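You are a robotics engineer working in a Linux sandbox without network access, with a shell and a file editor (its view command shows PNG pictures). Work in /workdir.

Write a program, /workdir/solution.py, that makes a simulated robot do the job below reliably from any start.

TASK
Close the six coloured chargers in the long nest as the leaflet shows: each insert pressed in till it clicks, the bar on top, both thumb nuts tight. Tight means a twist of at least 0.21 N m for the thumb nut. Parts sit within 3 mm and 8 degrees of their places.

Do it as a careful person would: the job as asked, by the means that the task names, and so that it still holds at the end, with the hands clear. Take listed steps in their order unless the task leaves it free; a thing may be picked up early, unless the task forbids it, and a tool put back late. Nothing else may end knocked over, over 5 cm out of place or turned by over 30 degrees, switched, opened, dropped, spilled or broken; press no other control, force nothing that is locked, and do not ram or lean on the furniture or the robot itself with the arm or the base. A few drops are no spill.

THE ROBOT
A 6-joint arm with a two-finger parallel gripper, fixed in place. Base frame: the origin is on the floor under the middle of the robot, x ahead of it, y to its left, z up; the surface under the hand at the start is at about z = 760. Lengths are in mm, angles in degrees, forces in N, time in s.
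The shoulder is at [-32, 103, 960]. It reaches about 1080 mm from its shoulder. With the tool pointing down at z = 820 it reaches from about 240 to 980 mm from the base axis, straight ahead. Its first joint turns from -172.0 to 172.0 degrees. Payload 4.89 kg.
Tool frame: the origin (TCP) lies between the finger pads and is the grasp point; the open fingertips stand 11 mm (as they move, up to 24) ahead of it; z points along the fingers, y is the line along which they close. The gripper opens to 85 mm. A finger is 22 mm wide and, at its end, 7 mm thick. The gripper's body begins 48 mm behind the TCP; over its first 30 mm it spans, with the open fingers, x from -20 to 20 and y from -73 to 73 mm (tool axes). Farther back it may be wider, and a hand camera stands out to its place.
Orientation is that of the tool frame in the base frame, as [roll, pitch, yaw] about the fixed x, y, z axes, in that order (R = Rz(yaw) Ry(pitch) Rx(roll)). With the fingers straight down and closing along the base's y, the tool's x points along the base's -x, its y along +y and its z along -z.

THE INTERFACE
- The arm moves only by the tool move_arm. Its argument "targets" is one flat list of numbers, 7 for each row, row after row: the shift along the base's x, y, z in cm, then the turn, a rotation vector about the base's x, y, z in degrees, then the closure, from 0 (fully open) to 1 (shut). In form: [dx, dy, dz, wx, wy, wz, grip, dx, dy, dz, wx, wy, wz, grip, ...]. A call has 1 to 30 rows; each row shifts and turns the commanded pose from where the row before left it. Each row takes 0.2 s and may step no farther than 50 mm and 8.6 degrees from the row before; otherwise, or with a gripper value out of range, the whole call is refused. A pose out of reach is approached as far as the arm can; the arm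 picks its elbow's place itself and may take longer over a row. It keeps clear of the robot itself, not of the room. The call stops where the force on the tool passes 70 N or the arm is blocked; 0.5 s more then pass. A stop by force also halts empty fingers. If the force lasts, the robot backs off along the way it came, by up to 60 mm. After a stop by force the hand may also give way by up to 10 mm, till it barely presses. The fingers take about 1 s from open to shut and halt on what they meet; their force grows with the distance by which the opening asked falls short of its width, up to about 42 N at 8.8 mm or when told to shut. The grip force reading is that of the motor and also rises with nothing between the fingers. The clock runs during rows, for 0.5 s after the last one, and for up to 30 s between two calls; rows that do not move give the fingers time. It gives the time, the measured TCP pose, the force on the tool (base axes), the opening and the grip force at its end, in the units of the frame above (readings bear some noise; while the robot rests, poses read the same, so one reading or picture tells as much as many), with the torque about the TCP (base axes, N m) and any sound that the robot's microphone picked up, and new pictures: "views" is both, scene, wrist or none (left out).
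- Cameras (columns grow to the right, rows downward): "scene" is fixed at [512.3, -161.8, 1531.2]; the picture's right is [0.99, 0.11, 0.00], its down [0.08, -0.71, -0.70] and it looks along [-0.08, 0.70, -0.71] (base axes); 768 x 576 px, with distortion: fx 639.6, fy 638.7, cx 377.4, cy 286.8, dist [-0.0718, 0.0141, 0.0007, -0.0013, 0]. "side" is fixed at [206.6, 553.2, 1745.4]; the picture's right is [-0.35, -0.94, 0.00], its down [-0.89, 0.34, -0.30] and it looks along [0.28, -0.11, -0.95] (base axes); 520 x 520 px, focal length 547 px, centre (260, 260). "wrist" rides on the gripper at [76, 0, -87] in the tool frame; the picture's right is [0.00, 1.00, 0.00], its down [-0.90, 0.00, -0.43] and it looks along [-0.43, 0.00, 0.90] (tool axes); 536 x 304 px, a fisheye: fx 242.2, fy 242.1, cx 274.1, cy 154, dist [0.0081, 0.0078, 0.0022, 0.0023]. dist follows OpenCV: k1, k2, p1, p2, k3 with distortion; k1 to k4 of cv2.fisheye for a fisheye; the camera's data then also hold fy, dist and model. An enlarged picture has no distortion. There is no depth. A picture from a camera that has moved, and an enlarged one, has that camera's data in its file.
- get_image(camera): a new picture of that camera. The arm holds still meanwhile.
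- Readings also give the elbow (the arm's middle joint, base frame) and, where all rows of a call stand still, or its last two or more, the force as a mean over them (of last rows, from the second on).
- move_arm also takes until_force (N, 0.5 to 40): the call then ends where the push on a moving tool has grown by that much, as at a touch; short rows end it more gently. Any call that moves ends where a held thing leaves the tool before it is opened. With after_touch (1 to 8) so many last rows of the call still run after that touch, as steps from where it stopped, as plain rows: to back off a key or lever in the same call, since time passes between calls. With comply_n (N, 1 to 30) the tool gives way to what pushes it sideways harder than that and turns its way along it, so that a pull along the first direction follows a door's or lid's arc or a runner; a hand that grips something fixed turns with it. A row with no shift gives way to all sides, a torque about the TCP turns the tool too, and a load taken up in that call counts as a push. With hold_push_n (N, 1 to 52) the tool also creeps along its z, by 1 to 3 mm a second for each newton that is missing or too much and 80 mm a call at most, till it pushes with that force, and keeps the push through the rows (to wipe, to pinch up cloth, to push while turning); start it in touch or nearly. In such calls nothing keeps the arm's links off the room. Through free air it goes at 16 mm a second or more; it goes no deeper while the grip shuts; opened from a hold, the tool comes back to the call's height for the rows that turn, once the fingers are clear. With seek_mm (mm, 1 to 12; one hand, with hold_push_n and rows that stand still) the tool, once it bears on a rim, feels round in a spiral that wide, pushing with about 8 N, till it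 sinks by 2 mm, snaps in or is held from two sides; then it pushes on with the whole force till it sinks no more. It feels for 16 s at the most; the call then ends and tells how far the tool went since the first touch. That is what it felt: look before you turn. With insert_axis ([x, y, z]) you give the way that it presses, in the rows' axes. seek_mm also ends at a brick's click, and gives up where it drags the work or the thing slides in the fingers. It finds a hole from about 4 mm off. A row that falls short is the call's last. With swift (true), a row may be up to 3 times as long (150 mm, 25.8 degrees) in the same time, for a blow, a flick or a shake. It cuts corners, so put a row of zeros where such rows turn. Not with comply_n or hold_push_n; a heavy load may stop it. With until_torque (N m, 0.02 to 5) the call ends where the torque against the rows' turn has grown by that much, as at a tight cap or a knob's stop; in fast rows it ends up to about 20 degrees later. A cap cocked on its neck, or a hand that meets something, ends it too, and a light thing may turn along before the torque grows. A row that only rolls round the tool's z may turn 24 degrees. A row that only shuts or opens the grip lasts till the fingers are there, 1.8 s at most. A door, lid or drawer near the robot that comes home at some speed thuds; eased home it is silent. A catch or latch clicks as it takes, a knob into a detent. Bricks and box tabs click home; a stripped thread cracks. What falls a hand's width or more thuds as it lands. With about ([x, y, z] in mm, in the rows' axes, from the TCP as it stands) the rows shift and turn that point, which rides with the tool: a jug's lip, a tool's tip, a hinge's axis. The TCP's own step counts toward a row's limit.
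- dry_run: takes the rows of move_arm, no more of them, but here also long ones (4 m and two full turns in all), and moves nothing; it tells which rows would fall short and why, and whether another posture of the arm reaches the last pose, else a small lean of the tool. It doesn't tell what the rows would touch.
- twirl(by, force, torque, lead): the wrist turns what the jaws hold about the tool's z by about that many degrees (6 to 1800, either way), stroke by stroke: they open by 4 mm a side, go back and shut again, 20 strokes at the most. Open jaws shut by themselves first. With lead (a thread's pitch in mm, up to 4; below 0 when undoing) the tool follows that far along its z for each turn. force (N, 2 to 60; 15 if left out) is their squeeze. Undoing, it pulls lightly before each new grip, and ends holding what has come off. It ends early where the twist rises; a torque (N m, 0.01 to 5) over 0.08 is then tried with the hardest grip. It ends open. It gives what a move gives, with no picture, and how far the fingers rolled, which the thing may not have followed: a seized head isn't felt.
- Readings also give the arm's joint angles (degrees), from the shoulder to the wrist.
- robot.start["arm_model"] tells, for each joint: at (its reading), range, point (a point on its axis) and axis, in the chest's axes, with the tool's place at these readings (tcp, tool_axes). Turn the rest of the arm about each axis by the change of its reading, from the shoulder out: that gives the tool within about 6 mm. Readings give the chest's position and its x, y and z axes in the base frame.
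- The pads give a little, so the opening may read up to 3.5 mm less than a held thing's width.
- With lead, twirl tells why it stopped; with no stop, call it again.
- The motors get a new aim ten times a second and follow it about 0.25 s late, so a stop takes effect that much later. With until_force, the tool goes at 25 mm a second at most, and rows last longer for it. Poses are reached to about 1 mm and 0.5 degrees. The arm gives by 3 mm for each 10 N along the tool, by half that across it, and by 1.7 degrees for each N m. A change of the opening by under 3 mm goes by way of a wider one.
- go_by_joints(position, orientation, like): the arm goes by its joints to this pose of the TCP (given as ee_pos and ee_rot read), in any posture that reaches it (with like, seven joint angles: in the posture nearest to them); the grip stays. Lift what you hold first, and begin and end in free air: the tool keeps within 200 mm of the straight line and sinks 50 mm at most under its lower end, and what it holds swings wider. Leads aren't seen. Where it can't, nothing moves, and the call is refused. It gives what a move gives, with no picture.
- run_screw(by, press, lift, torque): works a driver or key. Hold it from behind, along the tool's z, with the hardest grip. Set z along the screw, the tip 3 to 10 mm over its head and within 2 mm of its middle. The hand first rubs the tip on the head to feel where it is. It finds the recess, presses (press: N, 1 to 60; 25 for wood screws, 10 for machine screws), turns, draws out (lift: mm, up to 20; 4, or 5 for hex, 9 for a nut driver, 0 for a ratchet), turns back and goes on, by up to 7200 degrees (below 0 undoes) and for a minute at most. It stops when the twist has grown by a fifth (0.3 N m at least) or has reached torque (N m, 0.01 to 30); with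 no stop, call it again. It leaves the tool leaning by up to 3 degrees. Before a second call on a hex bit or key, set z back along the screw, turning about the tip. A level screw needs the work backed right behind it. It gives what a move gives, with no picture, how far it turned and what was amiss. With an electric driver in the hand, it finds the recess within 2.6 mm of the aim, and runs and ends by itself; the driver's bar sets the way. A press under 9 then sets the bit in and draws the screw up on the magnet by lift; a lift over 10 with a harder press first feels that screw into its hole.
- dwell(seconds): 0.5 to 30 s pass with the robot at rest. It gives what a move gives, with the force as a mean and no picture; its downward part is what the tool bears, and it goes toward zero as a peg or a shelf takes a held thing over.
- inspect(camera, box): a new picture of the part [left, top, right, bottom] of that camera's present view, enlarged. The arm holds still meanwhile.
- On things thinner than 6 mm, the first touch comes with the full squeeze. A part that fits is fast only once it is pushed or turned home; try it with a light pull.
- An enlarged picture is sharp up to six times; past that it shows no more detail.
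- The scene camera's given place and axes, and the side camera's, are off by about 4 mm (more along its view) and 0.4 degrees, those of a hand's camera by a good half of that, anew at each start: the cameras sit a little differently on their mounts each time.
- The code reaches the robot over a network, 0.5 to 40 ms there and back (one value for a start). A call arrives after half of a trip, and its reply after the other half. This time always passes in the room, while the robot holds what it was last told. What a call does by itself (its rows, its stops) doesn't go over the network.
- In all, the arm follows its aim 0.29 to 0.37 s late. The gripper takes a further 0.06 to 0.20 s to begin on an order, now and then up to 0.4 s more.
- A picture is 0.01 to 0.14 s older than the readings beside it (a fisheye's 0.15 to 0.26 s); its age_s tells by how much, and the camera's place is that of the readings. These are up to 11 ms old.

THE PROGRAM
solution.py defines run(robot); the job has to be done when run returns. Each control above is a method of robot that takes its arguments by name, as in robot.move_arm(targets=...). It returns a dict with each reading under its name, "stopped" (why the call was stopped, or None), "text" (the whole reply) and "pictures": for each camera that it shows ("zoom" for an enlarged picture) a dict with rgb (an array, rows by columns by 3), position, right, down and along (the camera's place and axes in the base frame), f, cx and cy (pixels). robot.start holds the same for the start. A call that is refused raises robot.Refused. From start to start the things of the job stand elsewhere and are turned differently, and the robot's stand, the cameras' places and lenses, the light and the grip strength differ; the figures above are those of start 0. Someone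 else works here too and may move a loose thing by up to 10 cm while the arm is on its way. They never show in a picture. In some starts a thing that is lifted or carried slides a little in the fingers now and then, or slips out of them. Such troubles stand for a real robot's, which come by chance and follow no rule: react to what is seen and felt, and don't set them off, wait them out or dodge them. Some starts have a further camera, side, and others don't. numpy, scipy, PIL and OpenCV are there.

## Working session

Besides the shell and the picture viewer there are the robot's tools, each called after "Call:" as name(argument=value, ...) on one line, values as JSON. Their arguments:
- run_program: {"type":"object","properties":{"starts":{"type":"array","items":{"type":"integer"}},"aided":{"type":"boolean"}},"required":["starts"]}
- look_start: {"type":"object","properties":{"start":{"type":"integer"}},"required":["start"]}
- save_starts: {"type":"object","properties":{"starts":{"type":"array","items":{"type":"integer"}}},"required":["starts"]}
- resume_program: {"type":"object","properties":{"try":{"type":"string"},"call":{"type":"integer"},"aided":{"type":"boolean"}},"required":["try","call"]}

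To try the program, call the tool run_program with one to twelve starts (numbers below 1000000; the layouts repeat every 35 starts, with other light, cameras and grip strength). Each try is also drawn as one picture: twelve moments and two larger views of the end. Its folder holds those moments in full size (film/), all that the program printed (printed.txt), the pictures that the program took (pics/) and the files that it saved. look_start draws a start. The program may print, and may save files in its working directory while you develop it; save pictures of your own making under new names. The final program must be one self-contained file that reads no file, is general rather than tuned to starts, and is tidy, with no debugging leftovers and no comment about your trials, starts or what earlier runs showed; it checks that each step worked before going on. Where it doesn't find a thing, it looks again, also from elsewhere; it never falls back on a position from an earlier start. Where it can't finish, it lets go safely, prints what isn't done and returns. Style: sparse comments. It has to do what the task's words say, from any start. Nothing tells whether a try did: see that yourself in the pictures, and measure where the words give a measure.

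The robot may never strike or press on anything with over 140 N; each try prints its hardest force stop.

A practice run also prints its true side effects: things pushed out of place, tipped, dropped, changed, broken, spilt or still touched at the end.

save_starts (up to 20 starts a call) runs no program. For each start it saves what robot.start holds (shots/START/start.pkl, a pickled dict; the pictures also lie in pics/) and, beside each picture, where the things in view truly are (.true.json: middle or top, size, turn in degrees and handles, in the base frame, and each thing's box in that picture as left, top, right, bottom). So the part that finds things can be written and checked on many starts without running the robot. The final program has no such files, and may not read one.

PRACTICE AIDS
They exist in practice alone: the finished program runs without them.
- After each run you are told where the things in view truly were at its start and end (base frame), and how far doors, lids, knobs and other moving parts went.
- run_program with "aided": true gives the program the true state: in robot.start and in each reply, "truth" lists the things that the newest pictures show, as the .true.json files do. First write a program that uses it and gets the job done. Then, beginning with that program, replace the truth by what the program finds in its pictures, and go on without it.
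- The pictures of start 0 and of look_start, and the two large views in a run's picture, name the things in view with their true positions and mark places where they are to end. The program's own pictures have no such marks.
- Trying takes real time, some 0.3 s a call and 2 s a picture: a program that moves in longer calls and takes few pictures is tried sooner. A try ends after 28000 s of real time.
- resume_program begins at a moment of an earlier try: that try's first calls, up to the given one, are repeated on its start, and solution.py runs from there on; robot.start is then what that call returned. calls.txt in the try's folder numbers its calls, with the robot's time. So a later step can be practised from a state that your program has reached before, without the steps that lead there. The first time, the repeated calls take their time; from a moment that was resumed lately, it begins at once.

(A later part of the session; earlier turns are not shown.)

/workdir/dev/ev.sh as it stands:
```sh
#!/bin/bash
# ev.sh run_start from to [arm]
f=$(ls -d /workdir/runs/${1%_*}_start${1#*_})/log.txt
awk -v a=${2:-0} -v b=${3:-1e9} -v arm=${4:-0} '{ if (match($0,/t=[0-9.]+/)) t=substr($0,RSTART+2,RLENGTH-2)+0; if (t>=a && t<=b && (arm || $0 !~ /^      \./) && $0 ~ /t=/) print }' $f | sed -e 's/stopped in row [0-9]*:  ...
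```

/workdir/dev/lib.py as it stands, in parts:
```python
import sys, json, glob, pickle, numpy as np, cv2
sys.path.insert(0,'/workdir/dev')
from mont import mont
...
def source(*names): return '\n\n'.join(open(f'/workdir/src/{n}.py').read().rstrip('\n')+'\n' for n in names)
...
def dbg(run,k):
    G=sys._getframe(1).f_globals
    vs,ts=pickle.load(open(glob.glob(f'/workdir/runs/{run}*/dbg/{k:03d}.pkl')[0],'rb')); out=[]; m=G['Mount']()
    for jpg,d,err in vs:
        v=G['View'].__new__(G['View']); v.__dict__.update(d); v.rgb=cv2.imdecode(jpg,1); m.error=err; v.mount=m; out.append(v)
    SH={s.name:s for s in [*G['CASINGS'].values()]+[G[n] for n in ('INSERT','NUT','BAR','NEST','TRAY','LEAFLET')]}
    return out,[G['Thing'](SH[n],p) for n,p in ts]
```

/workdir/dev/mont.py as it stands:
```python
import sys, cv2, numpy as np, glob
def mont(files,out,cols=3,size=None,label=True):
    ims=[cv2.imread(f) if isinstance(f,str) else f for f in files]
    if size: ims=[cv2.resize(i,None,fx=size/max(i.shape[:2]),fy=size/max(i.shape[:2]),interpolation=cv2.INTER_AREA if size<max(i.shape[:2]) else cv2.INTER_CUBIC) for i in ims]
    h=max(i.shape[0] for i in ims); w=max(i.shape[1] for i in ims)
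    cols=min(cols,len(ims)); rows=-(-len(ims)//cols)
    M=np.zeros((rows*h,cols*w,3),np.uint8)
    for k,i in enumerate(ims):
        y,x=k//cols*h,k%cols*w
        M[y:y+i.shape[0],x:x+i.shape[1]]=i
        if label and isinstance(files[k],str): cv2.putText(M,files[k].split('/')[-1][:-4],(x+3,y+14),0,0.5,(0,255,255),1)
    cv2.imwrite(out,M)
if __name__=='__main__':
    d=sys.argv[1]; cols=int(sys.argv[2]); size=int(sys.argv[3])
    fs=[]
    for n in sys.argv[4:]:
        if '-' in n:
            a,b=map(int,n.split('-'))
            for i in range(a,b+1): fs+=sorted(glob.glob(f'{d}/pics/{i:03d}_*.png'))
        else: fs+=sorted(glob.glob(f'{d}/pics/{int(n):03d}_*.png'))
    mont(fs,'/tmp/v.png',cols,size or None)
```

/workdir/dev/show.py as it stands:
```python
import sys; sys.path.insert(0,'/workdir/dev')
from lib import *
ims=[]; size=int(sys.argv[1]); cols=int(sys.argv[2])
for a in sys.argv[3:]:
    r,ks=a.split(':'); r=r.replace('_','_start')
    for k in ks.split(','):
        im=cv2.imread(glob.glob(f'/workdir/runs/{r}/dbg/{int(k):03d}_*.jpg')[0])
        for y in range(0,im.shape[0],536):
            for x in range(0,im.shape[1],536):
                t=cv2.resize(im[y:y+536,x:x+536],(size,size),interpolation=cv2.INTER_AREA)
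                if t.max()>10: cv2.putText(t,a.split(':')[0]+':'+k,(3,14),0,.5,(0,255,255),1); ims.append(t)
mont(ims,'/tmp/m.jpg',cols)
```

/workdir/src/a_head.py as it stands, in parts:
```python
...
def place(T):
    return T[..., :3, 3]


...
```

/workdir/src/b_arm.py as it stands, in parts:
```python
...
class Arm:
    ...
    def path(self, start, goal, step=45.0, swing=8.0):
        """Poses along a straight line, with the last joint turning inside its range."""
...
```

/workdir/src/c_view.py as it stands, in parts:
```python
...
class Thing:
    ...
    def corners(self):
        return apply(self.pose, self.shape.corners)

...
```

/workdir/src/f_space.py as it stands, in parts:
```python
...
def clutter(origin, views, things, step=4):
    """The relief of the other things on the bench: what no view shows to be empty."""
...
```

```bash
cd /workdir && W=200 dev/ev.sh 023_4 470 520 1;  W=170 dev/ev.sh 023_4 520 1100
```

```text
 . t=471.9 [891.0, 530.1, 906.5] [-170.8, 21.6, -112.7] err [-0.3 -1.27 -0.32] F [0.0, -0.2, 0.0] w 0.0 
 . t=475.1 [880.9, 546.6, 906.0] [174.4, 21.8, -168.5] err [-0.2 -0.37 -1.12] F [-0.4, 0.1, 0.1] w 0.0 
t=475 [046] study insert 0.16 [940.18 579.84 784.09] 43.95 | truth thumb nut [198.18 26.84 -11.91] yaw 117.0 tilt 0
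 . t=482.1 [527.0, 815.6, 915.5] [-177.2, -12.3, 66.7] err [-0.1 -2.17 -0.22] F [-0.3, -0.3, 0.2] w 0.0 
 . t=485.5 [545.0, 727.5, 900.9] [155.3, -9.5, 129.1] err [ 0.8 0.03 -1.42] F [-0.2, 0.2, -0.6] w 0.0 
t=486 [047] study insert 0.14 [530.39 841.25 776.82] 21.06 | truth ins [-7.61 34.25 9.82] yaw 67.0 tilt 87
 . t=491.1 [830.7, 411.9, 910.6] [162.1, 0.9, 79.4] err [-0. -0.97 -0.82] F [0.4, -0.7, -0.1] w 0.0 
 . t=494.2 [771.8, 348.6, 906.9] [177.2, -14.8, 32.7] err [-1.3 1.83 0.08] F [0.3, 0.1, -0.8] w 0.0 
t=494 [048] study insert 0.07 [874.52 395.46 777.9 ] 20.26 | truth thumb nut [ 132.52 -157.54 -18.1 ] yaw 117.0 tilt 0
t=494 park 3 35.13 0.0 51.0 [385.56 713.89 767.71]
 . t=503.1 [716.2, 723.0, 812.6] [177.7, 20.4, -148.8] err [ 0.1 -0.37 -1.32] F [-0.1, 0.6, 0.2] w 51.4 
t=503 [049] last look 0.58 [-0.01 -0.01 -0.05] | truth ins [-0.51 0.13 -0.86] yaw -148.0 tilt 87
 . t=504.7 [716.1, 723.7, 804.2] [177.7, 20.4, -148.8] err [ 0.2 0.03 -0.72] F [0.4, 0.0, -0.4] w 51.4 
 . t=506.3 [715.5, 724.3, 785.1] [177.7, 20.4, -148.8] err [ 0.09 0.03 -0.82] F [-0.1, 0.8, 0.2] w 51.4 
 . t=508.1 [715.6, 724.6, 785.9] [177.9, 20.4, -148.8] err [0.19 0.33 0.44] F [0.2, 0.1, 2.7] w 39.5 
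t=508 gripped [ 0.15 0.31 -0.04] 39.5
 . t=509.1 [716.4, 723.9, 813.6] [177.9, 20.3, -148.8] err [0.39 0.63 0.14] F [-0.1, 0.0, -0.1] w 39.5 
 . t=514.9 [379.9, 732.5, 827.8] [177.5, 20.7, 10.3] err [ 0.49 -0.37 16.04] F [0.5, -0.9, 1.7] w 39.5 stopped in row 25: the force on the tool passed its limit at 70 N (the readings are from after th
t=515 TROUBLE stopped in row 25: the force on the tool passed its limit at 70 N (the readings are from after the stop); the commanded pose is now the measured one
 . t=515.9 [379.4, 733.7, 857.5] [177.5, 20.7, 10.2] err [-0.3 0. -0.3] F [0.1, 0.6, -0.9] w 39.5 
 . t=517.9 [301.5, 641.3, 811.3] [177.2, 20.5, 13.3] err [-0.3 0.4 -0.6] F [-0.5, -0.1, -0.2] w 39.5 
t=539 [050] survey [('thumb nut', 0.86, ([-156., -33., 5.])), ('thumb nut', 0.74, ([111., 21., 7.])), ('insert', 0.62, ([-261., -226., -20.])), ('insert', 0.45, ([-212., 
t=570 [051] study insert 0.61 [303.53 641.47 766.58] 87.66 | truth ins [-0.47 0.47 -0.42] yaw 15.0 tilt 87
t=570 direct insert 6 1 55.87 32.66 0.0 49.0
t=576 [052] last look 0.44 [0.08 0. 0.18] | truth ins [-0.38 0.47 -0.35] yaw 15.0 tilt 87
t=581 gripped [ 0.02 -0.93 0.7 ] 37.1
t=587 [053] hold 0.7 [-1.74 0.02 -1.06] [-0.26 1.18 0.97] | truth ins [-0.58 0.42 -1.04] yaw 56.0 tilt 1
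t=596 lowered (0, 0) 3 10.67 [-0.41 0.27]
t=606 pressed 15 0.38 ['snap']
t=609 [054] confirm 0.93 [('ye
t=617 [055] study insert 0.57 [537.47 807.45 766.43] 87.43 | truth ins [-0.53 0.45 -0.57] yaw 67.0 tilt 87
t=624 [056] study insert 0.12 [642.63 856.94 778.54] 14.27 | truth ins [104.63 49.94 11.54] yaw 67.0 tilt 87
t=631 [057] study insert 0.12 [935.39 439.93 777.53] 12.29 | truth thumb nut [ 193.39 -113.07 -18.47] yaw 117.0 tilt 0
t=631 direct insert 5 1 64.29 47.63 3.0 49.0
t=637 [058] last look 0.65 [0.02 0.1 0. ] | truth ins [-0.5 0.56 -0.57] yaw 67.0 tilt 87
t=638 TROUBLE the fingers met something above the insert
t=657 [059] survey [('thumb nut', 0.85, ([-156., -33., 5.])), ('thumb nut', 0.74, ([111., 21., 7.])), ('insert', 0.35, ([-210., 56., -20.])), ('insert', 0.33, ([-239., 77
t=683 [060] study insert 0.09 [881.3 453.24 776.19] 3.78 | truth thumb nut [139.3 -99.76 -19.81] yaw 117.0 tilt 0
t=690 [061] study insert 0.08 [904.62 411.64 780.8 ] 42.56 | truth thumb nut [ 162.62 -141.36 -15.2 ] yaw 117.0 tilt 0
t=696 [062] study insert 0.12 [912.79 428.16 777.41] 6.67 | truth thumb nut [ 170.79 -124.84 -18.59] yaw 117.0 tilt 0
t=703 [063] study insert 0.22 [728.81 773. 779.05] 17.18 | truth clamp bar [ 33.81 109. -12.95] yaw -45.0 tilt 0
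t=709 [064] study insert 0.55 [537.26 807.32 766.47] 87.03 | truth ins [-0.74 0.32 -0.53] yaw 67.0 tilt 87
t=717 [065] study insert 0.18 [530.65 836.69 779.04] 33.03 | truth ins [-7.35 29.69 12.04] yaw 67.0 tilt 87
t=726 [066] study insert 0.12 [642.69 856.89 778.39] 13.97 | truth ins [104.69 49.89 11.39] yaw 67.0 tilt 87
t=726 direct insert 5 1 97.65 52.16 4.5 49.0
t=731 [067] last look 0.71 [0.11 0.11 0.11] | truth ins [-0.62 0.42 -0.4 ] yaw 67.0 tilt 87
t=732 TROUBLE the fingers met something above the insert
t=769 [068] survey [('thumb nut', 0.85, ([-156., -33., 5.])), ('thumb nut', 0.74, ([111., 21., 7.])), ('insert', 0.42, ([-212., 55., -21.])), ('insert', 0.31, ([-173., 16
t=805 [069] study insert 0.18 [924.29 472.32 781.08] 16.46 | truth thumb nut [182.29 -80.68 -14.92] yaw 117.0 tilt 0
t=812 [070] study insert 0.26 [693.34 805.18 779.9 ] 21.01 | truth clamp bar [ -1.66 141.18 -12.1 ] yaw -45.0 tilt 0
t=819 [071] study insert 0.11 [918.63 434.04 778.44] 12.59 | truth thumb nut [ 176.63 -118.96 -17.56] yaw 117.0 tilt 0
t=828 [072] study insert 0.08 [887.72 402.11 781.67] 35.08 | truth thumb nut [ 145.72 -150.89 -14.33] yaw 117.0 tilt 0
t=834 [073] study insert 0.13 [941.99 427.69 782.56] 40.3 | truth thumb nut [ 199.99 -125.31 -13.44] yaw 117.0 tilt 0
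t=841 [074] study insert 0.55 [537.59 807.32 766.1 ] 87.41 | truth ins [-0.41 0.32 -0.9 ] yaw 67.0 tilt 87
t=847 [075] study insert 0.13 [642.05 856.86 778.3 ] 13.02 | truth ins [104.05 49.86 11.3 ] yaw 67.0 tilt 87
t=847 park 3 50.35 0.0 44.5 [385.5 713.88 768.02]
t=859 [076] last look 0.57 [-0.06 0.05 -0.03] | truth ins [-0.47 0.37 -0.98] yaw 67.0 tilt 87
t=864 gripped [-0.46 -0.69 2.42] 36.3
t=880 [077] study insert 0.08 [372.77 725.56 809.05] 97.43 | truth ins [22.77 3.56 42.05] yaw 43.0 tilt 87
t=880 TROUBLE the insert is not where it was seen
t=917 [078] survey [('thumb nut', 0.85, ([112., 21., 7.])), ('thumb nut', 0.8, ([-156., -33., 5.])), ('insert', 0.56, ([-285., -136., -21.])), ('insert', 0.3, ([233., 169
t=960 [079] study insert 0.6 [350.07 722.7 766.99] 87.72 | truth ins [ 0.07 0.7 -0.01] yaw 43.0 tilt 87
t=960 park 3 20.69 0.0 51.0 [315.76 643.44 767.7 ]
t=971 [080] last look 0.66 [ 0.03 -0.01 -0.04] | truth ins [ 0.11 0.69 -0.07] yaw 43.0 tilt 87
t=976 gripped [-0.54 -0.17 6.49] 39.6
t=991 [081] study insert 0.58 [311.25 662.05 766.84] 87.78 | truth ins [-0.75 0.05 -0.16] yaw 14.0 tilt 87
t=991 direct insert 5 1 61.85 47.84 0.0 49.0
t=997 [082] last look 0.32 [ 0.07 0.08 -0.34] | truth ins [-0.78 0.1 -0.59] yaw 14.0 tilt 87
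t=1002 gripped [-0.35 0. 0.77] 37.2
t=1008 [083] hold 0.86 [-4.22 0.01 3.3 ] [-1.72 1.14 2.11] | truth ins [-0.36 -0.57 -4.14] yaw 55.0 tilt 2
t=1016 lowered (0, 0) 3 2.49 [0.56 0.08]
t=1026 pressed 15 0.28 ['snap']
t=1029 [084] confirm 0.92 [('y
t=1037 [085] study bar 0.98 [694.64 664.07 789.77] 0.29 | truth clamp bar [-0.36 0.07 -2.23] yaw -45.0 tilt 0
t=1037 direct bar 0 13.84 0.29 0.0 38.0
t=1046 [086] last look 0.94 [-0.1 -0.02 0.07] | truth clamp bar [-0.46 0.03 -2.17] yaw -45.0 tilt 0
t=1050 gripped [-0.63 -0.38 -0.74] 26.2
t=1058 [087] hold 0.84 [-0. -0.07 0.47] [ 0.02 -0.15 0.07] | truth clamp bar [ 0.86 -0.33 -2.55] yaw 147.0 tilt 1
t=1063 lowered (0, 0) 3 -2.53 [ 0.12 -0.23]
t=1068 [088] confirm 0.87 [('y
t=1079 [089] study thumb nut 0.78 [741.39 553.48 795.12] 0.2 | truth thumb nut [-0.61 0.48 -0.88] yaw 117.0 tilt 0
t=1079 direct thumb nut 1 0 0.06 0.2 0.0 41.7
t=1082 [090] last look 0.8 [ 0.05 0.06 -0.09] | truth thumb nut [-0.57 0.54 -0.97] yaw 117.0 tilt 0
t=1087 gripped [ 0.34 -0.04 0.83] 27.7
t=1096 [091] hold 0.68 [-0.12 -0.55 -0.11] [ 0.03 -0.62 0.12] | truth thumb nut [ 0.24 0.67 -1.26] yaw -41.0 tilt 0
```

```bash
cd /workdir && cat > /tmp/c1.py <<'E'
import sys,re,time; sys.path.insert(0,'/workdir/dev')
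from lib import *
def note(*a,**k): pass
exec(source('a_head','b_arm','c_view','d_fit','e_find','f_space','g_grasp','h_cell'))
r,k=sys.argv[1].replace('_','_start'),int(sys.argv[2])
vs,ts=dbg(r,k); tray=ts[0]; origin=np.r_[place(tray.pose)[:2]-520,760.5]
rel=clutter(origin,vs,ts)
img=cv2.applyColorMap(np.uint8(np.clip(rel.heights*5,0,255)),cv2.COLORMAP_JET)
for t in ts:
    h=cv2.convexHull(np.int32((t.corners[:,:2]-origin[:2])[:,::-1])); cv2.polylines(img,[h],True,(255,255,255),1)
for p in sys.argv[3:]:
    x,y=map(float,p.split(',')); cv2.circle(img,(int(y-origin[1]),int(x-origin[0])),8,(0,255,255),2)
img=np.rot90(img).copy()
ims=[cv2.resize(v.rgb[...,::-1],(346,346)) for v in vs[:6]]
cv2.imwrite('/tmp/m.jpg',np.hstack([img[:1038],np.vstack([np.hstack(ims[i:i+2]) for i in (0,2,4)])]))
E
python3 /tmp/c1.py 023_4 3 385,714; W=250 dev/ev.sh 023_4 0 495 | grep -v "last look\|gripped\|hold\|lowered\|confirm\|pressed" | cut -c1-130 | tail -32
```

```text
t=4 [001] fixtures 0.49 0.93
t=26 [002] nest [526.51 472.63 800.48] 0.97 [0.0, 1.0] [-0.79 1.26 1.18] | truth closing nest [ -0.51 0.63 -26.02] yaw -33.0 tilt 
t=43 [003] survey [('yellow casing', 0.89, ([115., -66., 5.])), ('red casing', 0.85, ([-115., -66., 5.])), ('blue casing', 0.84, (
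t=80 [004] study yellow casing 0.9 [682.88 489.08 792.68] 0.62 | truth yellow casing [-0.12 0.08 -0.32] yaw 45.0 tilt 0
t=80 direct yellow casing 3 0 0.19 0.62 0.0 32.4
t=112 [008] study red casing 0.87 [520.11 652. 792.4 ] 0.4 | truth red casing [ 0.11 0. -0.6 ] yaw 45.0 tilt 0
t=112 direct red casing 2 0 0.12 0.4 0.0 32.4
t=145 [012] study blue casing 0.77 [552.34 619.23 792.63] 0.34 | truth blue casing [-0.66 0.23 -0.37] yaw 45.0 tilt 0
t=145 direct blue casing 1 0 0.1 0.34 0.0 32.4
t=178 [016] study red casing 0.89 [617.71 554.3 792.54] 0.5 | truth red casing [-0.29 0.3 -0.46] yaw 45.0 tilt 0
t=178 direct red casing 6 0 0.15 0.5 0.0 32.4
t=209 [020] study yellow casing 0.91 [585.24 586.89 792.53] 0.2 | truth yellow casing [ 0.24 -0.11 -0.47] yaw 45.0 tilt 0
t=209 direct yellow casing 4 0 0.06 0.2 0.0 32.4
t=242 [024] study blue casing 0.84 [727.66 419.98 787.43] 0.1 | truth blue casing [-0.34 -0.02 -0.57] yaw -65.0 tilt 0
t=242 direct blue casing 5 0 7.53 0.1 0.0 32.4
t=279 [028] study insert 0.86 [598.97 666.22 786.94] 1.01 | truth ins [-1.03 0.22 -2.06] yaw 45.0 tilt 0
t=279 direct insert 1 0 4.22 1.01 0.0 28.0
t=318 [032] study insert 0.75 [835.89 599.13 777.23] 7.26 | truth ins [-0.11 0.13 -1.77] yaw 124.0 tilt 8
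t=318 direct insert 2 1 26.9 19.68 0.0 49.0
t=362 [036] study insert 0.75 [649.84 777.03 778.25] 25.4 | truth ins [-0.16 0.03 0.25] yaw -24.0 tilt 26
t=362 direct insert 3 1 25.22 15.74 0.0 49.0
t=412 [040] study insert 0.77 [696.55 568.77 787.46] 0.41 | truth ins [-0.45 -0.23 -1.54] yaw 45.0 tilt 0
t=412 direct insert 4 0 4.04 0.41 0.0 28.0
t=455 [044] study insert 0.61 [713.5 723.14 766.19] 87.66 | truth ins [-0.5 0.14 -0.81] yaw -148.0 tilt 87
t=464 [045] study insert 0.57 [537.59 807.35 765.95] 87.25 | truth ins [-0.41 0.35 -1.05] yaw 67.0 tilt 87
t=475 [046] study insert 0.16 [940.18 579.84 784.09] 43.95 | truth thumb nut [198.18 26.84 -11.91] yaw 117.0 tilt 0
t=486 [047] study insert 0.14 [530.39 841.25 776.82] 21.06 | truth ins [-7.61 34.25 9.82] yaw 67.0 tilt 87
t=494 [048] study insert 0.07 [874.52 395.46 777.9 ] 20.26 | truth thumb nut [ 132.52 -157.54 -18.1 ] yaw 117.0 tilt 0
t=494 park 3 35.13 0.0 51.0 [385.56 713.89 767.71]
```

View /tmp/m.jpg

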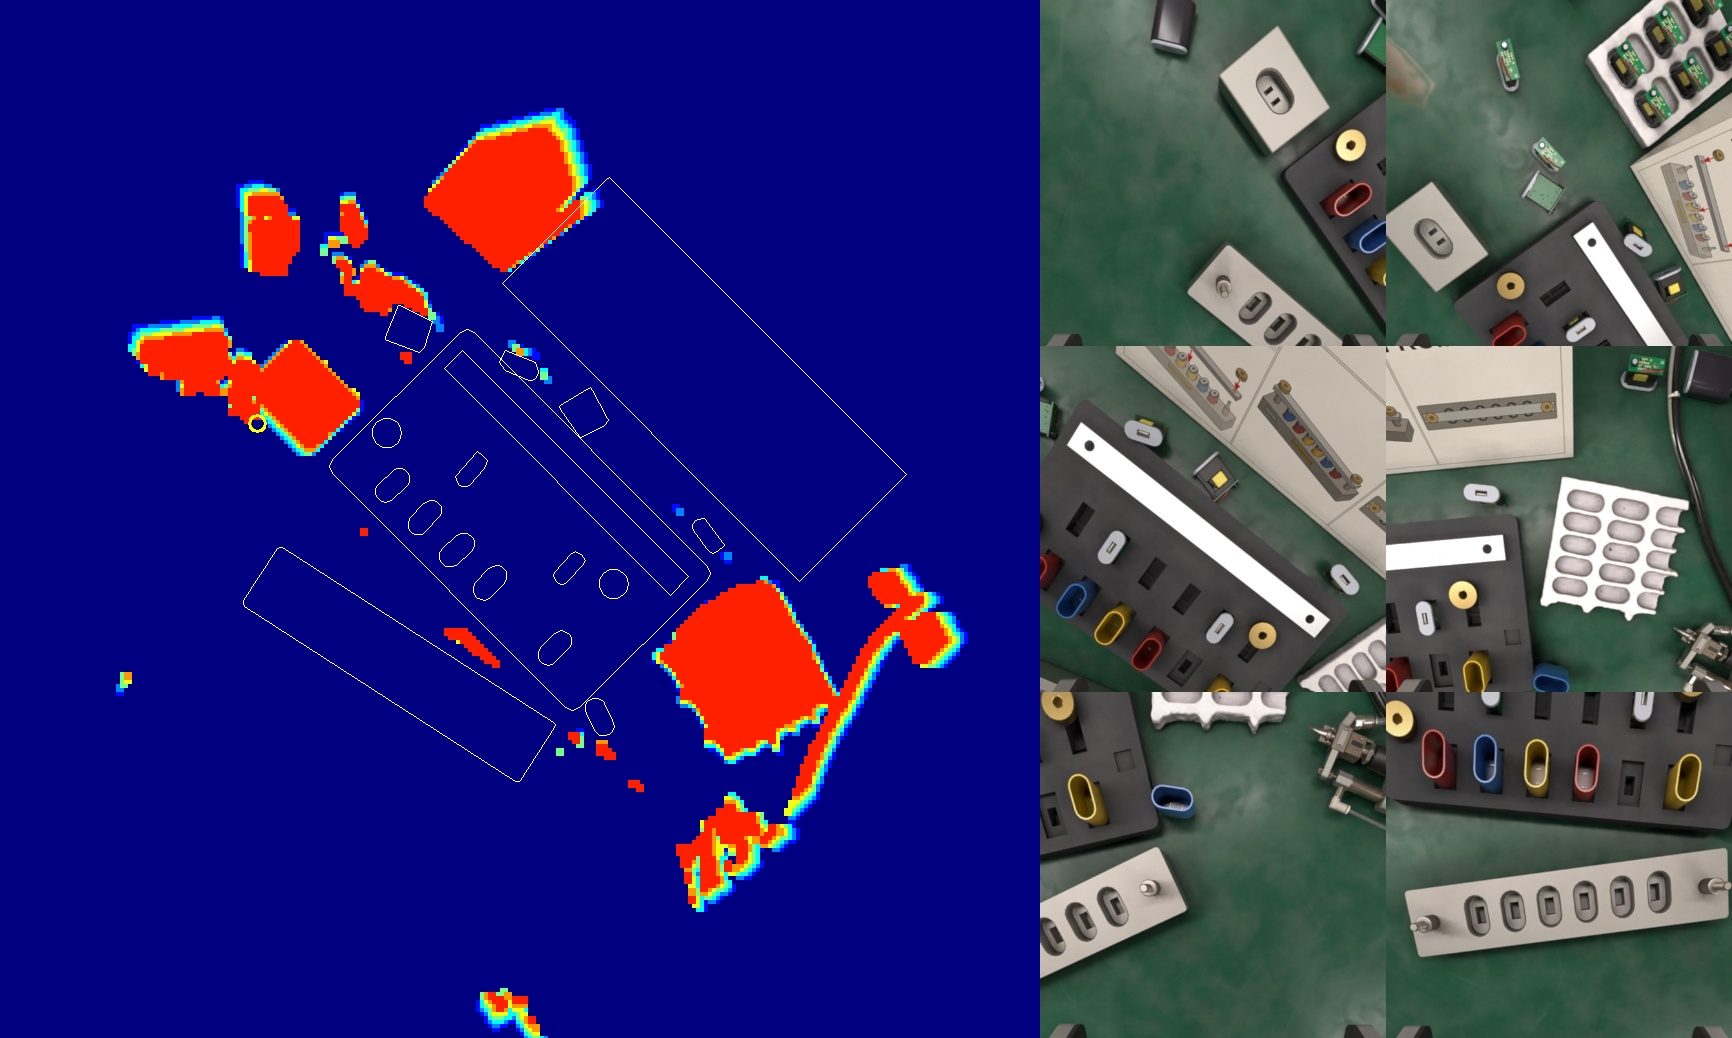

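```bash
cd /workdir && W=150 dev/ev.sh 023_4 965 982 1; echo ==6;  W=150 dev/ev.sh 023_6 640 830 | cut -c1-150; W=150 dev/ev.sh 023_6 670 680 1; W=150 dev/ev.sh 023_6 728 735 1
```

```text
 . t=968.5 [348.9, 725.4, 953.6] [177.0, -1.3, 19.0] err [ 0.11 -0.25 14.14] F [0.4, 0.8, 0.2] w 51.3 
 . t=970.6 [350.0, 723.8, 826.7] [177.5, -0.8, 42.5] err [ 0.71 0.35 13.94] F [-0.2, 0.4, 0.0] w 51.3 
t=971 [080] last look 0.66 [ 0.03 -0.01 -0.04] | truth ins [ 0.11 0.69 -0.07] yaw 43.0 tilt 87
 . t=972.1 [349.3, 723.0, 817.8] [177.5, -0.8, 42.5] err [-0.19 -0.15 14.14] F [0.6, 0.4, -0.6] w 51.3 
 . t=974.1 [349.5, 722.4, 791.0] [177.5, -0.8, 42.5] err [-0.57 -0.13 6.28] F [-0.9, -1.1, 0.1] w 51.3 
 . t=975.9 [349.5, 722.4, 791.2] [177.5, -0.9, 42.5] err [-0.5 -0.12 2.99] F [0.9, 0.2, 0.4] w 39.6 
t=976 gripped [-0.54 -0.17 6.49] 39.6
 . t=977.0 [348.5, 721.7, 818.6] [177.5, -0.8, 42.5] err [-0.8 -1.62 2.39] F [0.4, 0.3, 0.5] w 39.6 
 . t=979.2 [310.8, 661.4, 811.9] [177.7, -0.8, 14.6] err [ 0.1 -1.12 2.09] F [1.1, -0.3, -0.7] w 39.1 
 . t=981.6 [310.6, 662.2, 791.5] [177.7, -0.8, 14.1] err [-0.1 -0.32 18.69] F [-0.3, -0.1, -0.4] w 39.5 TOUCH
==6
t=644 [056] study insert 0.11 [789.08 498.94 778.62] 8.24 | truth ins [-4.92 63.94 11.62] yaw -32.0 tilt 87
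t=644 park 2 0.82 0.0 41.6 [450.97 430.76 768.03]
t=648 [057] last look 0.63 [0.11 0.01 0.12] | truth ins [-0.11 0.22 -0.4 ] yaw -32.0 tilt 87
t=652 gripped [ 0.19 -0.11 -0.35] 32.8
t=666 [058] study insert 0.62 [453.58 450.56 808.68] 88.04 | truth ins [-0.42 0.56 -0.32] yaw -6.0 tilt 87
t=666 direct insert 3 1 49.91 48.04 0.0 49.0
t=671 [059] last look 0.55 [ 0.1 -0.23 0.34] | truth ins [-0.36 0.31 -0.41] yaw -6.0 tilt 87
t=676 gripped [0.19 0.04 6.59] 37.1
t=678 TROUBLE stopped in row 2: the held thing left the tool; the commanded pose is now the measured one
t=698 [060] survey [('thumb nut', 0.86, ([-138., 2., 7.])), ('thumb nut', 0.83, ([156., -33., 4.])), ('insert', 0.42, ([-331., 96., -10.])), ('insert'
t=725 [061] study insert 0.7 [438.15 531.48 766.56] 87.59 | truth ins [ 0.15 -0.52 -0.44] yaw -25.0 tilt 87
t=725 park 2 51.27 -3.0 41.6 [338.14 317.09 767.92]
t=731 [062] last look 0.62 [ 0.16 -0.05 0.18] | truth ins [ 0.34 -0.59 -0.23] yaw -25.0 tilt 87
t=734 TROUBLE the fingers met something above the insert
t=774 [063] survey [('thumb nut', 0.84, ([-138., 2., 7.])), ('thumb nut', 0.8, ([156., -33., 5.])), ('insert', 0.57, ([-338., -60., -22.])), ('insert'
t=811 [064] study insert 0.11 [773.76 509.49 778.15] 23.42 | truth clamp bar [ 7.76 128.49 -13.85] yaw -45.0 tilt 0
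t=822 [065] study insert 0.63 [437.91 531.3 766.59] 86.9 | truth ins [-0.09 -0.7 -0.41] yaw -25.0 tilt 87
t=822 direct insert 3 1 61.57 31.9 0.0 49.0
 . t=670.6 [451.5, 423.4, 868.6] [179.9, 48.0, -96.3] err [ 0.87 0.35 14.76] F [0.1, 0.1, -0.5] w 48.6 
t=671 [059] last look 0.55 [ 0.1 -0.23 0.34] | truth ins [-0.36 0.31 -0.41] yaw -6.0 tilt 87
 . t=672.0 [451.0, 423.1, 859.7] [179.9, 48.0, -96.3] err [ 0.27 0.25 14.56] F [-0.4, 0.2, 0.7] w 48.6 
 . t=674.2 [450.9, 423.0, 832.7] [179.9, 48.0, -96.2] err [0.16 0.15 6.57] F [0.0, 0.7, 1.0] w 48.6 
 . t=676.2 [450.9, 422.9, 832.7] [179.9, 48.0, -96.2] err [0.16 0.04 2.92] F [0.4, 0.4, 0.8] w 37.1 
t=676 gripped [0.19 0.04 6.59] 37.1
 . t=677.6 [450.9, 422.9, 859.6] [179.9, 48.0, -96.3] err [0.06 0.04 1.82] F [-0.4, 0.5, -0.1] w 0.2 stopped in row 2: the held thing left the tool; t
t=678 TROUBLE stopped in row 2: the held thing left the tool; the commanded pose is now the measured one
 . t=678.7 [450.8, 423.0, 889.0] [179.9, 48.0, -96.3] err [-0.1 0.1 -0.6] F [0.3, 0.5, -0.5] w 0.2 
 . t=679.8 [450.9, 423.1, 949.1] [179.9, 48.0, -96.3] err [ 0. 0.2 -0.5] F [0.2, 0.6, -0.3] w 0.2 
 . t=730.7 [439.7, 531.3, 815.7] [176.5, 2.3, -114.8] err [-1.1 1.2 0.5] F [0.8, -0.1, -0.5] w 41.8 
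t=731 [062] last look 0.62 [ 0.16 -0.05 0.18] | truth ins [ 0.34 -0.59 -0.23] yaw -25.0 tilt 87
 . t=732.1 [440.2, 530.2, 806.1] [176.5, 2.3, -114.8] err [-0.3 -0.1 -0.4] F [-0.6, -0.5, -0.3] w 41.8 
 . t=733.7 [440.4, 530.7, 797.8] [176.5, 2.3, -114.9] err [ 1.01 -0.06 10.32] F [0.0, 0.1, 0.7] w 41.8 TOUCH
t=734 TROUBLE the fingers met something above the insert
 . t=734.8 [441.2, 530.0, 826.7] [176.5, 2.3, -114.8] err [-0.36 0.3 -0.97] F [0.9, -0.1, -0.1] w 41.8 
```

```bash
cd /workdir && W=170 dev/ev.sh 023_12 1130 1260 | grep -v "^t=.* twirl" ; grep " confirm " runs/023_start12/log.txt | tail -3 | cut -c1-20,400-900;  python3 dev/show.py 530 3 023_12:$(ls runs/023_start12/dbg | grep confirm | tail -3 | cut -c1-3 | tr '\n' ',' | sed 's/,$//')
```

```text
t=1172 [071] confirm 0.9 [('ye
t=1196 [072] confirm 0.91 [('y
t=1196 TROUBLE the thumb nut 2 is not in its seat
t=1217 [073] survey []
t=1217 TROUBLE no thumb nut was found that can be taken
t=1259 [074] survey []
t=1259 TROUBLE no thumb nut was found that can be taken
t=956 cpu=113 [067] 37, -0.  ])), ('insert 5', 0.83, array([-0.16, -0.3 , -0.  ])), ('insert 1', 0.79, array([ 0.62, -0.48,  0.  ])), ('insert 2', 0.84, array([-0.63, -0.56, -0.  ])), ('insert 4', 0.82, array([ 0.17, -0.15, -0.  ])), ('insert 3', 0.82, array([ 0.39, -0.78, -0.  ])), ('bar', 0.86, array([ 0.  ,  0.13, -0.  ])), ('thumb nut 1', 0.52, array([0.39, 0.09, 0.  ]))]
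t=1172 cpu=116 [071].16, -0.  ])), ('insert 5', 0.83, array([-0.19, -0.09, -0.  ])), ('insert 1', 0.79, array([ 0.59, -0.32,  0.  ])), ('insert 2', 0.84, array([-0.66, -0.39, -0.  ])), ('insert 4', 0.82, array([ 0.14,  0.05, -0.  ])), ('insert 3', 0.82, array([ 0.36, -0.6 , -0.  ])), ('bar', 0.8, array([-0.06,  0.19, -0.  ])), ('thumb nut 1', 0.51, array([0.68, 0.18, 0.  ])), ('thumb nut 2', 0.41, array([-0.02,  0.11, -0.  ]))]
t=1196 cpu=116 [072]0.21, -0.  ])), ('insert 5', 0.83, array([-0.14, -0.15, -0.  ])), ('insert 1', 0.79, array([ 0.64, -0.37,  0.  ])), ('insert 2', 0.84, array([-0.61, -0.45, -0.  ])), ('insert 4', 0.82, array([ 0.19, -0.01, -0.  ])), ('insert 3', 0.82, array([ 0.4 , -0.65, -0.  ])), ('bar', 0.78, array([-0.01,  0.21, -0.  ])), ('thumb nut 2', 0.0, array([ 0.03,  0.05, -0.  ])), ('thumb nut 1', 0.5, array([0.7 , 0.16, 0.  ]))]
```

View /tmp/m.jpg

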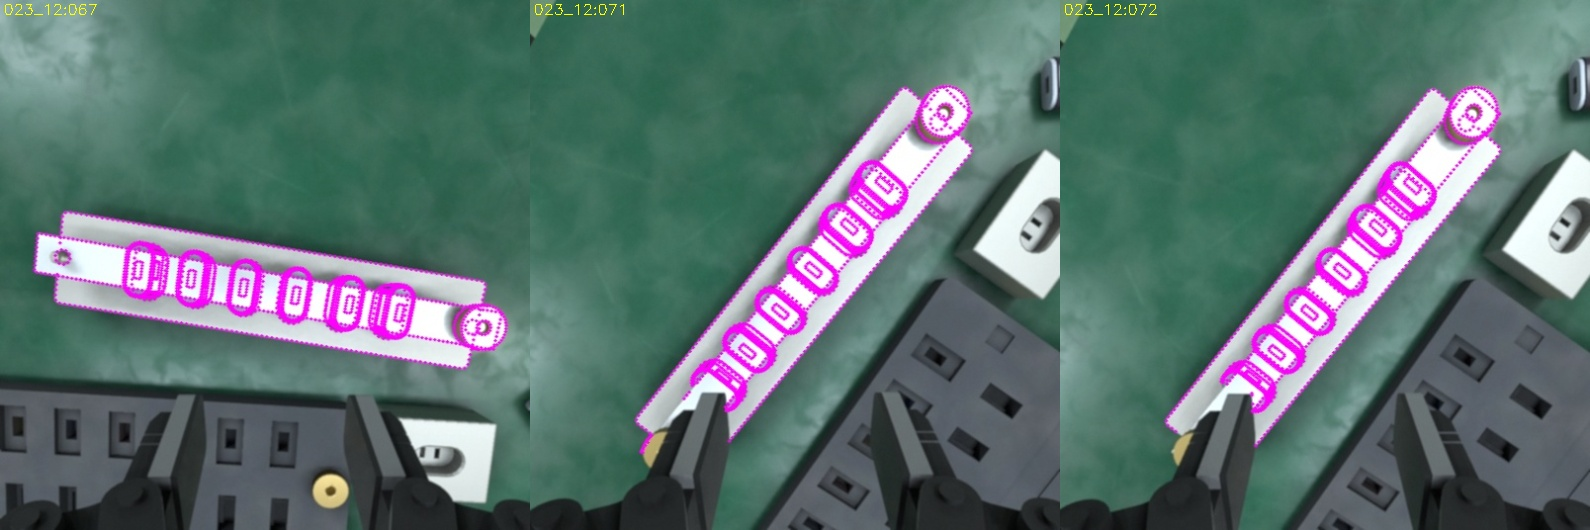

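```bash
cd /workdir && W=150 dev/ev.sh 023_6 652 664 1; echo; W=150 dev/ev.sh 023_18 540 1400 | grep -v "last look\|twirl" | cut -c1-150 | head -90
```

```text
 . t=652.3 [794.2, 435.2, 785.0] [179.7, -2.6, -122.3] err [ 0.17 -0.15 -0.14] F [-0.5, -0.6, 0.5] w 32.8 
t=652 gripped [ 0.19 -0.11 -0.35] 32.8
 . t=653.5 [794.0, 435.1, 813.4] [179.7, -2.6, -122.3] err [-0.13 -0.25 0.26] F [0.1, -0.1, 0.2] w 32.8 
 . t=656.6 [453.6, 450.7, 825.7] [-180.0, -2.7, -96.2] err [ 0.57 0.15 15.06] F [-4.3, -6.2, 37.5] w 32.8 
 . t=657.7 [453.6, 450.7, 825.7] [-180.0, -2.6, -96.1] err [ 0.57 0.15 52.06] F [-0.4, -1.2, 4.9] w 32.8 TOUCH
 . t=659.4 [453.6, 450.7, 825.7] [-180.0, -2.7, -96.1] err [ 0.57 0.15 15.06] F [0.6, 0.3, 0.2] w 42.7 
 . t=660.5 [452.9, 450.1, 864.6] [179.7, -2.9, -96.1] err [-0.23 -0.45 13.96] F [-0.4, -1.0, 0.6] w 42.7 
 . t=662.8 [444.4, 430.6, 960.5] [-176.2, 7.2, -88.3] err [-0.73 0.65 14.56] F [-1.1, -0.7, -1.0] w 42.7 

t=548 [050] study insert 0.65 [456.06 593.61 766.48] 87.53 | truth ins [ 0.06 -0.39 -0.52] yaw 1.0 tilt 87
t=548 direct insert 1 1 91.3 27.68 3.0 49.0
t=560 gripped [-0.19 0.08 1.05] 37.1
t=563 TROUBLE stopped in row 8: the held thing left the tool; the commanded pose is now the measured one
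t=583 [052] survey [('thumb nut', 0.83, ([-156., -33., 5.])), ('thumb nut', 0.7, ([161., -59., 7.])), ('insert', 0.6, ([-242., -199., -20.])), ('inser
t=614 [053] study insert 0.49 [442.11 611.97 766.58] 87.19 | truth ins [ 0.11 -0.03 -0.42] yaw 26.0 tilt 87
t=614 direct insert 1 1 66.66 32.19 0.0 49.0
t=629 gripped [ 0.15 -0.89 0.97] 37.0
t=634 [055] hold 0.52 [-1.02 -0.03 -0.7 ] [-0.13 1.46 0.22] | truth ins [ 0.25 0.53 -0.25] yaw 49.0 tilt 1
t=642 lowered (0, 0) 3 12.27 [0.25 0.07]
t=652 pressed 15 -0.02 ['snap']
t=656 [056] confirm 0.94 [('ye
t=667 [057] study insert 0.64 [586.45 755.34 767.05] 87.57 | truth ins [0.45 0.34 0.05] yaw 100.0 tilt 87
t=667 park 2 16.23 0.0 41.6 [429.87 578.87 768.01]
t=675 gripped [ 0.12 -0.61 0.2 ] 32.7
t=699 [059] study insert 0.6 [449.34 586.25 766.83] 87.61 | truth ins [ 0.34 0.25 -0.17] yaw -69.0 tilt 87
t=699 direct insert 2 1 47.28 52.61 0.0 49.0
t=708 gripped [0.41 0.04 0.41] 36.9
t=718 [061] hold 0.84 [ 0.52 -0.25 0.41] [ 0.68 -0.1 -0.92] | truth ins [ 0.47 -1.05 -0.69] yaw 50.0 tilt 1
t=726 lowered (0, 0) 3 7.55 [-0.43 0.27]
t=737 pressed 15 0.18 ['snap']
t=740 [062] confirm 0.95 [('ye
t=749 [063] study bar 0.97 [801.75 629.21 790.25] 0.26 | truth clamp bar [ 0.75 0.21 -1.75] yaw -45.0 tilt 0
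t=749 TROUBLE no bar was found that can be taken
t=768 [064] survey [('thumb nut', 0.79, ([-156., -33., 5.])), ('thumb nut', 0.68, ([161., -59., 7.])), ('bar', 0.97, ([-0., 66., 3.]))]
t=784 [065] study bar 0.98 [801.64 629.03 789.14] 0.26 | truth clamp bar [ 0.64 0.03 -2.86] yaw -45.0 tilt 0
t=784 TROUBLE no bar was found that can be taken
t=820 [066] survey [('thumb nut', 0.82, ([-156., -33., 5.])), ('thumb nut', 0.67, ([161., -59., 7.])), ('bar', 0.97, ([-0., 66., 4.]))]
t=842 [067] study bar 0.98 [801.58 628.93 789.65] 0.06 | truth clamp bar [ 0.58 -0.07 -2.35] yaw -45.0 tilt 0
t=842 park 0 103.37 12.0 38.0 [759.43 586.15 799.26]
t=849 gripped [-0.91 -0.63 1.04] 26.8
t=863 [069] study bar 0.96 [759.78 587.32 791.48] 0.48 | truth clamp bar [ 0.78 0.32 -2.52] yaw -45.0 tilt 0
t=863 direct bar 0 10.14 0.48 0.0 38.0
t=870 gripped [ 0.5 -0.24 0.78] 26.0
t=878 [071] hold 0.7 [-0. -0.11 -0.15] [ 0.02 -0.02 0.03] | truth clamp bar [-0.55 -0.46 -2.64] yaw 140.0 tilt 1
t=883 lowered (0, 0) 3 -2.43 [0.55 0.25]
t=888 [072] confirm 0.89 [('ye
t=899 [073] study thumb nut 0.8 [621.07 668.92 792.28] 1.23 | truth thumb nut [ 0.07 -0.08 -0.72] yaw -45.0 tilt 0
t=899 direct thumb nut 1 0 0.37 1.23 0.0 41.7
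t=905 gripped [-0.05 -0.14 -1.04] 29.9
t=914 [075] hold 0.67 [ 0.06 -0.36 0.04] [0.82 0.29 0.06] | truth thumb nut [ 0.67 -0.01 0.16] yaw 155.0 tilt 1
t=919 lowered (0, 0) 3 6.98 [-0.09 -0.27]
t=936 seek None
t=938 [076] hold 0.68 [-0.21 -0.09 -0.18] [ 0.12 0.62 -0. ] | truth thumb nut [ 0.26 -0.65 -0.96] yaw 154.0 tilt 0
t=942 lowered (0, 0) 3 8.66 [-1.96 -2.29]
t=949 seek stopped in row 2: it sank and bears again, or is held from two sides; the commanded pose is now the measured one
t=1124 [077] confirm 0.65 [('y
t=1124 TROUBLE the thumb nut 1 is not in its seat
t=1144 [078] survey [('thumb nut', 0.72, ([161., -59., 8.]))]
t=1155 [079] study thumb nut 0.7 [826.72 426.21 794.97] 0.23 | truth thumb nut [ 0.72 0.21 -1.03] yaw -132.0 tilt 0
t=1155 direct thumb nut 1 0 0.07 0.23 0.0 41.7
t=1162 gripped [-0.06 -0.24 -0.07] 29.8
t=1166 [081] hold 0.76 [ 0.74 -0.03 -0.74] [-0.65 -0.57 0.1 ] | truth thumb nut [ 0.05 0.69 -0.23] yaw -171.0 tilt 0
t=1172 lowered (0, 0) 3 15.51 [ 0.16 -0.04]
t=1173 [082] hold 0.77 [-0.11 0.07 -0.08] [-0.14 0.14 -0.07] | truth thumb nut [ 0.71 0.38 -0.53] yaw -171.0 tilt 1
t=1178 lowered (0, 0) 3 15.39 [-0.02 -0.17]
t=1179 [083] hold 0.76 [-0.11 0.06 -0.1 ] [ 0.05 -0.51 -0.12] | truth thumb nut [-0.06 0.31 0.17] yaw -171.0 tilt 0
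t=1185 lowered (2, 0) 3 15.49 [0.05 1.14]
t=1186 [084] hold 0.75 [ 0.23 -0.01 0.17] [-0.11 -0.14 -0.02] | truth thumb nut [ 0.48 -0.02 -0.6 ] yaw -171.0 tilt 0
t=1191 lowered (-2, 0) 3 15.23 [-0.09 -0.18]
t=1192 [085] hold 0.75 [0.02 0.01 0.01] [ 0.13 -0.35 -0.06] | truth thumb nut [0.92 0.54 0. ] yaw -171.0 tilt 0
t=1198 lowered (4, 0) 3 15.32 [ 0.1 -0.94]
t=1199 [086] hold 0.74 [ 0.02 -0.17 0.02] [-0.16 0.04 -0.07] | truth thumb nut [ 0.01 0.57 -0.91] yaw -171.0 tilt 0
t=1204 lowered (-4, 0) 3 15.3 [0.27 0.01]
t=1206 [087] hold 0.77 [-0. 0.1 -0. ] [ 0.19 -0.06 -0.04] | truth thumb nut [ 0.48 0.11 -0.62] yaw -171.0 tilt 0
t=1211 lowered (0, 1.5) 3 15.3 [-0.46 0.35]
t=1212 [088] hold 0.76 [-0.02 -0.03 -0.03] [-0.07 -0.62 -0.02] | truth thumb nut [-0.09 0.38 -0.28] yaw -171.0 tilt 0
t=1218 lowered (0, -1.5) 3 15.56 [1.19 0.26]
t=1219 TROUBLE the thumb nut 1 does not go in
t=1262 [089] survey [('thumb nut', 0.75, ([-219., -205., -20.]))]
t=1291 [090] study thumb nut 0.7 [455.29 592.1 767.05] 0.3 | truth thumb nut [ 0.29 0.1 -0.95] yaw -137.0 tilt 0
t=1291 direct thumb nut 1 0 0.09 0.3 0.0 41.7
t=1298 gripped [0.36 0.3 0.1 ] 30.1
t=1302 [092] hold 0.75 [0.15 0.19 0.09] [-0.06 -0.88 0.03] | truth thumb nut [-0.36 -0.27 -0.62] yaw -178.0 tilt 0
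t=1308 lowered (0, 0) 3 14.9 [-0.3 0.13]
t=1325 seek None
t=1326 [093] hold 0.75 [ 0.06 -0.08 0.05] [-0.78 -0.56 0.15] | truth thumb nut [ 0.36 0.39 -0.77] yaw -178.0 tilt 0
t=1332 lowered (0, 0) 3 14.75 [ 0.01 -1.18]
t=1350 seek None
t=1351 [094] hold 0.77 [ 0.69 -0.05 -0.74] [-0.41 -0.48 0.19] | truth thumb nut [ 0.19 0.07 -0.41] yaw -178.0 tilt 1
t=1357 lowered (2, 0) 3 15.32 [ 0.42 -0.73]
t=1358 [095] hold 0.75 [-0.14 -0.05 -0.1 ] [0.19 0.16 0.05] | truth thumb nut [ 0.85 0.28 -0.51] yaw -178.0 tilt 1
t=1364 lowered (-2, 0) 3 15.51 [-0.4 -0.42]
t=1365 [096] hold 0.76 [0.12 0.21 0.09] [ 0.18 -0.03 0.23] | truth thumb nut [ 0.28 0.84 -0.29] yaw -178.0 tilt 1
t=1371 lowered (4, 0) 3 15.42 [ 0.09 -1.03]
t=1372 [097] hold 0.75 [-0.13 0.16 -0.12] [-0.04 -0.37 0.14] | truth thumb nut [ 0.5 0.11 -0.48] yaw -178.0 tilt 1
t=1378 lowered (-4, 0) 3 15.73 [ 0.39 -0.33]
t=1379 [098] hold 0.78 [ 0.18 -0.43 0.09] [-0.05 0.66 -0.08] | truth thumb nut [ 0.22 0.06 -0.66] yaw -178.0 tilt 1
t=1385 lowered (0, 1.5) 3 15.35 [-0.2 -0.74]
t=1387 [099] hold 0.76 [-0.19 0.26 -0.16] [-0.03 -0.65 0.26] | truth thumb nut [ 0.38 0.75 -0.61] yaw -178.0 tilt 1
```

```bash
cd /workdir && grep "\[077\] confirm" runs/023_start18/log.txt | cut -c1-30,600-900; W=150 dev/ev.sh 023_18 919 1125 1 | cut -c1-210; python3 dev/show.py 530 3 023_18:72,77,81
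```

```text
t=1124 cpu=169 [077] confirm 0 -0.  ])), ('insert 2', 0.81, array([ 0.25,  2.07, -0.  ])), ('bar', 0.85, array([-0.02, -0.03, -0.  ])), ('thumb nut 1', 0.17, array([-0.17,  0.49,  0.  ]))]
 . t=919.0 [535.0, 508.1, 876.5] [179.1, 0.8, -70.5] err [-0.13 -0.3 10.02] F [0.3, 0.7, -0.1] w 29.9 TOUCH
t=919 lowered (0, 0) 3 6.98 [-0.09 -0.27]
 . t=936.2 [534.4, 507.1, 876.1] [180.0, 1.8, -67.7] err [-0.71 -1.23 -0.4 ] F [5.1, 6.6, 1.8] w 29.9 
t=936 seek None
 . t=937.6 [533.1, 505.3, 892.6] [179.0, 0.6, -70.4] err [-2. -3.1 -0.9] F [-0.1, -0.4, 0.1] w 29.9 
t=938 [076] hold 0.68 [-0.21 -0.09 -0.18] [ 0.12 0.62 -0. ] | truth thumb nut [ 0.26 -0.65 -0.96] yaw 154.0 tilt 0
 . t=939.7 [533.2, 505.2, 892.3] [178.7, 1.0, -70.4] err [-2. -2.8 -1. ] F [0.2, -0.2, -1.6] w 29.9 
 . t=941.3 [534.5, 505.3, 883.6] [178.7, 1.0, -70.4] err [-0.7 -2.7 -0.7] F [0.4, -0.1, -0.7] w 29.9 
 . t=942.5 [533.2, 505.7, 878.0] [178.7, 1.0, -70.4] err [-1.95 -2.34 11.69] F [-1.3, -1.4, -0.7] w 29.9 TOUCH
t=942 lowered (0, 0) 3 8.66 [-1.96 -2.29]
 . t=948.8 [533.0, 505.1, 876.1] [178.3, 1.1, -70.4] err [-2.02 -2.25 -2.08] F [-0.5, 0.5, -0.4] w 29.9 stopped in row 2: it sank and bears again, or 
t=949 seek stopped in row 2: it sank and bears again, or is held from two sides; the commanded pose is now the measured one
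 . t=950.0 [533.0, 505.1, 876.1] [178.3, 1.1, -70.3] err [0. 0. 0.] F [0.3, -0.5, 0.2] w 35.8 
 . t=951.0 [535.3, 504.6, 916.6] [178.4, 1.1, -70.4] err [ 1.2 -0.9 0.5] F [-0.1, 0.9, -0.2] w 35.8 
 . t=953.7 [534.5, 506.9, 899.8] [179.8, -0.1, -130.3] err [-0.8 -1.4 -0.2] F [0.4, -0.5, 0.1] w 44.0 
 . t=954.9 [534.8, 507.7, 891.8] [179.8, 0.0, -130.3] err [-0.5 -0.6 -0.2] F [0.1, 0.1, 0.1] w 44.0 
 . t=956.3 [535.3, 508.5, 879.8] [179.8, -0.1, -130.3] err [ 0.08 0.21 -0.19] F [-0.3, 0.1, 0.2] w 44.0 
 . t=1022.3 [532.4, 506.2, 876.9] [179.5, 0.7, 59.6] err [-2.84 -2.14 -2.98] F [0.4, -0.3, -0.2] w 43.2 
t=1022 twirl 4.91 time: 1022.3
 . t=1084.3 [532.4, 505.2, 872.7] [-179.7, 1.3, 69.9] err [ 0. -1. -4.2] F [-0.8, 0.7, 1.1] w 42.1 
t=1084 twirl 0.71 time: 1084.3
 . t=1120.2 [532.6, 506.1, 872.8] [-179.7, -1.0, -133.6] err [0.2 0.9 0.1] F [0.7, 0.7, -1.4] w 42.1 the twist at the wrist rose to the torque asked f
t=1120 twirl 0.81 time: 1120.2
 . t=1121.6 [532.9, 506.3, 912.2] [-179.7, -1.1, -133.6] err [ 0.3 0.2 -0.6] F [-0.9, 0.4, 0.0] w 44.4 
 . t=1124.0 [677.9, 445.0, 1019.9] [-179.8, -18.1, -140.5] err [ 0.1 0. -0.3] F [0.6, -0.8, 0.2] w 44.4 
t=1124 [077] confirm 0.65 [('y
t=1124 TROUBLE the thumb nut 1 is not in its seat
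```

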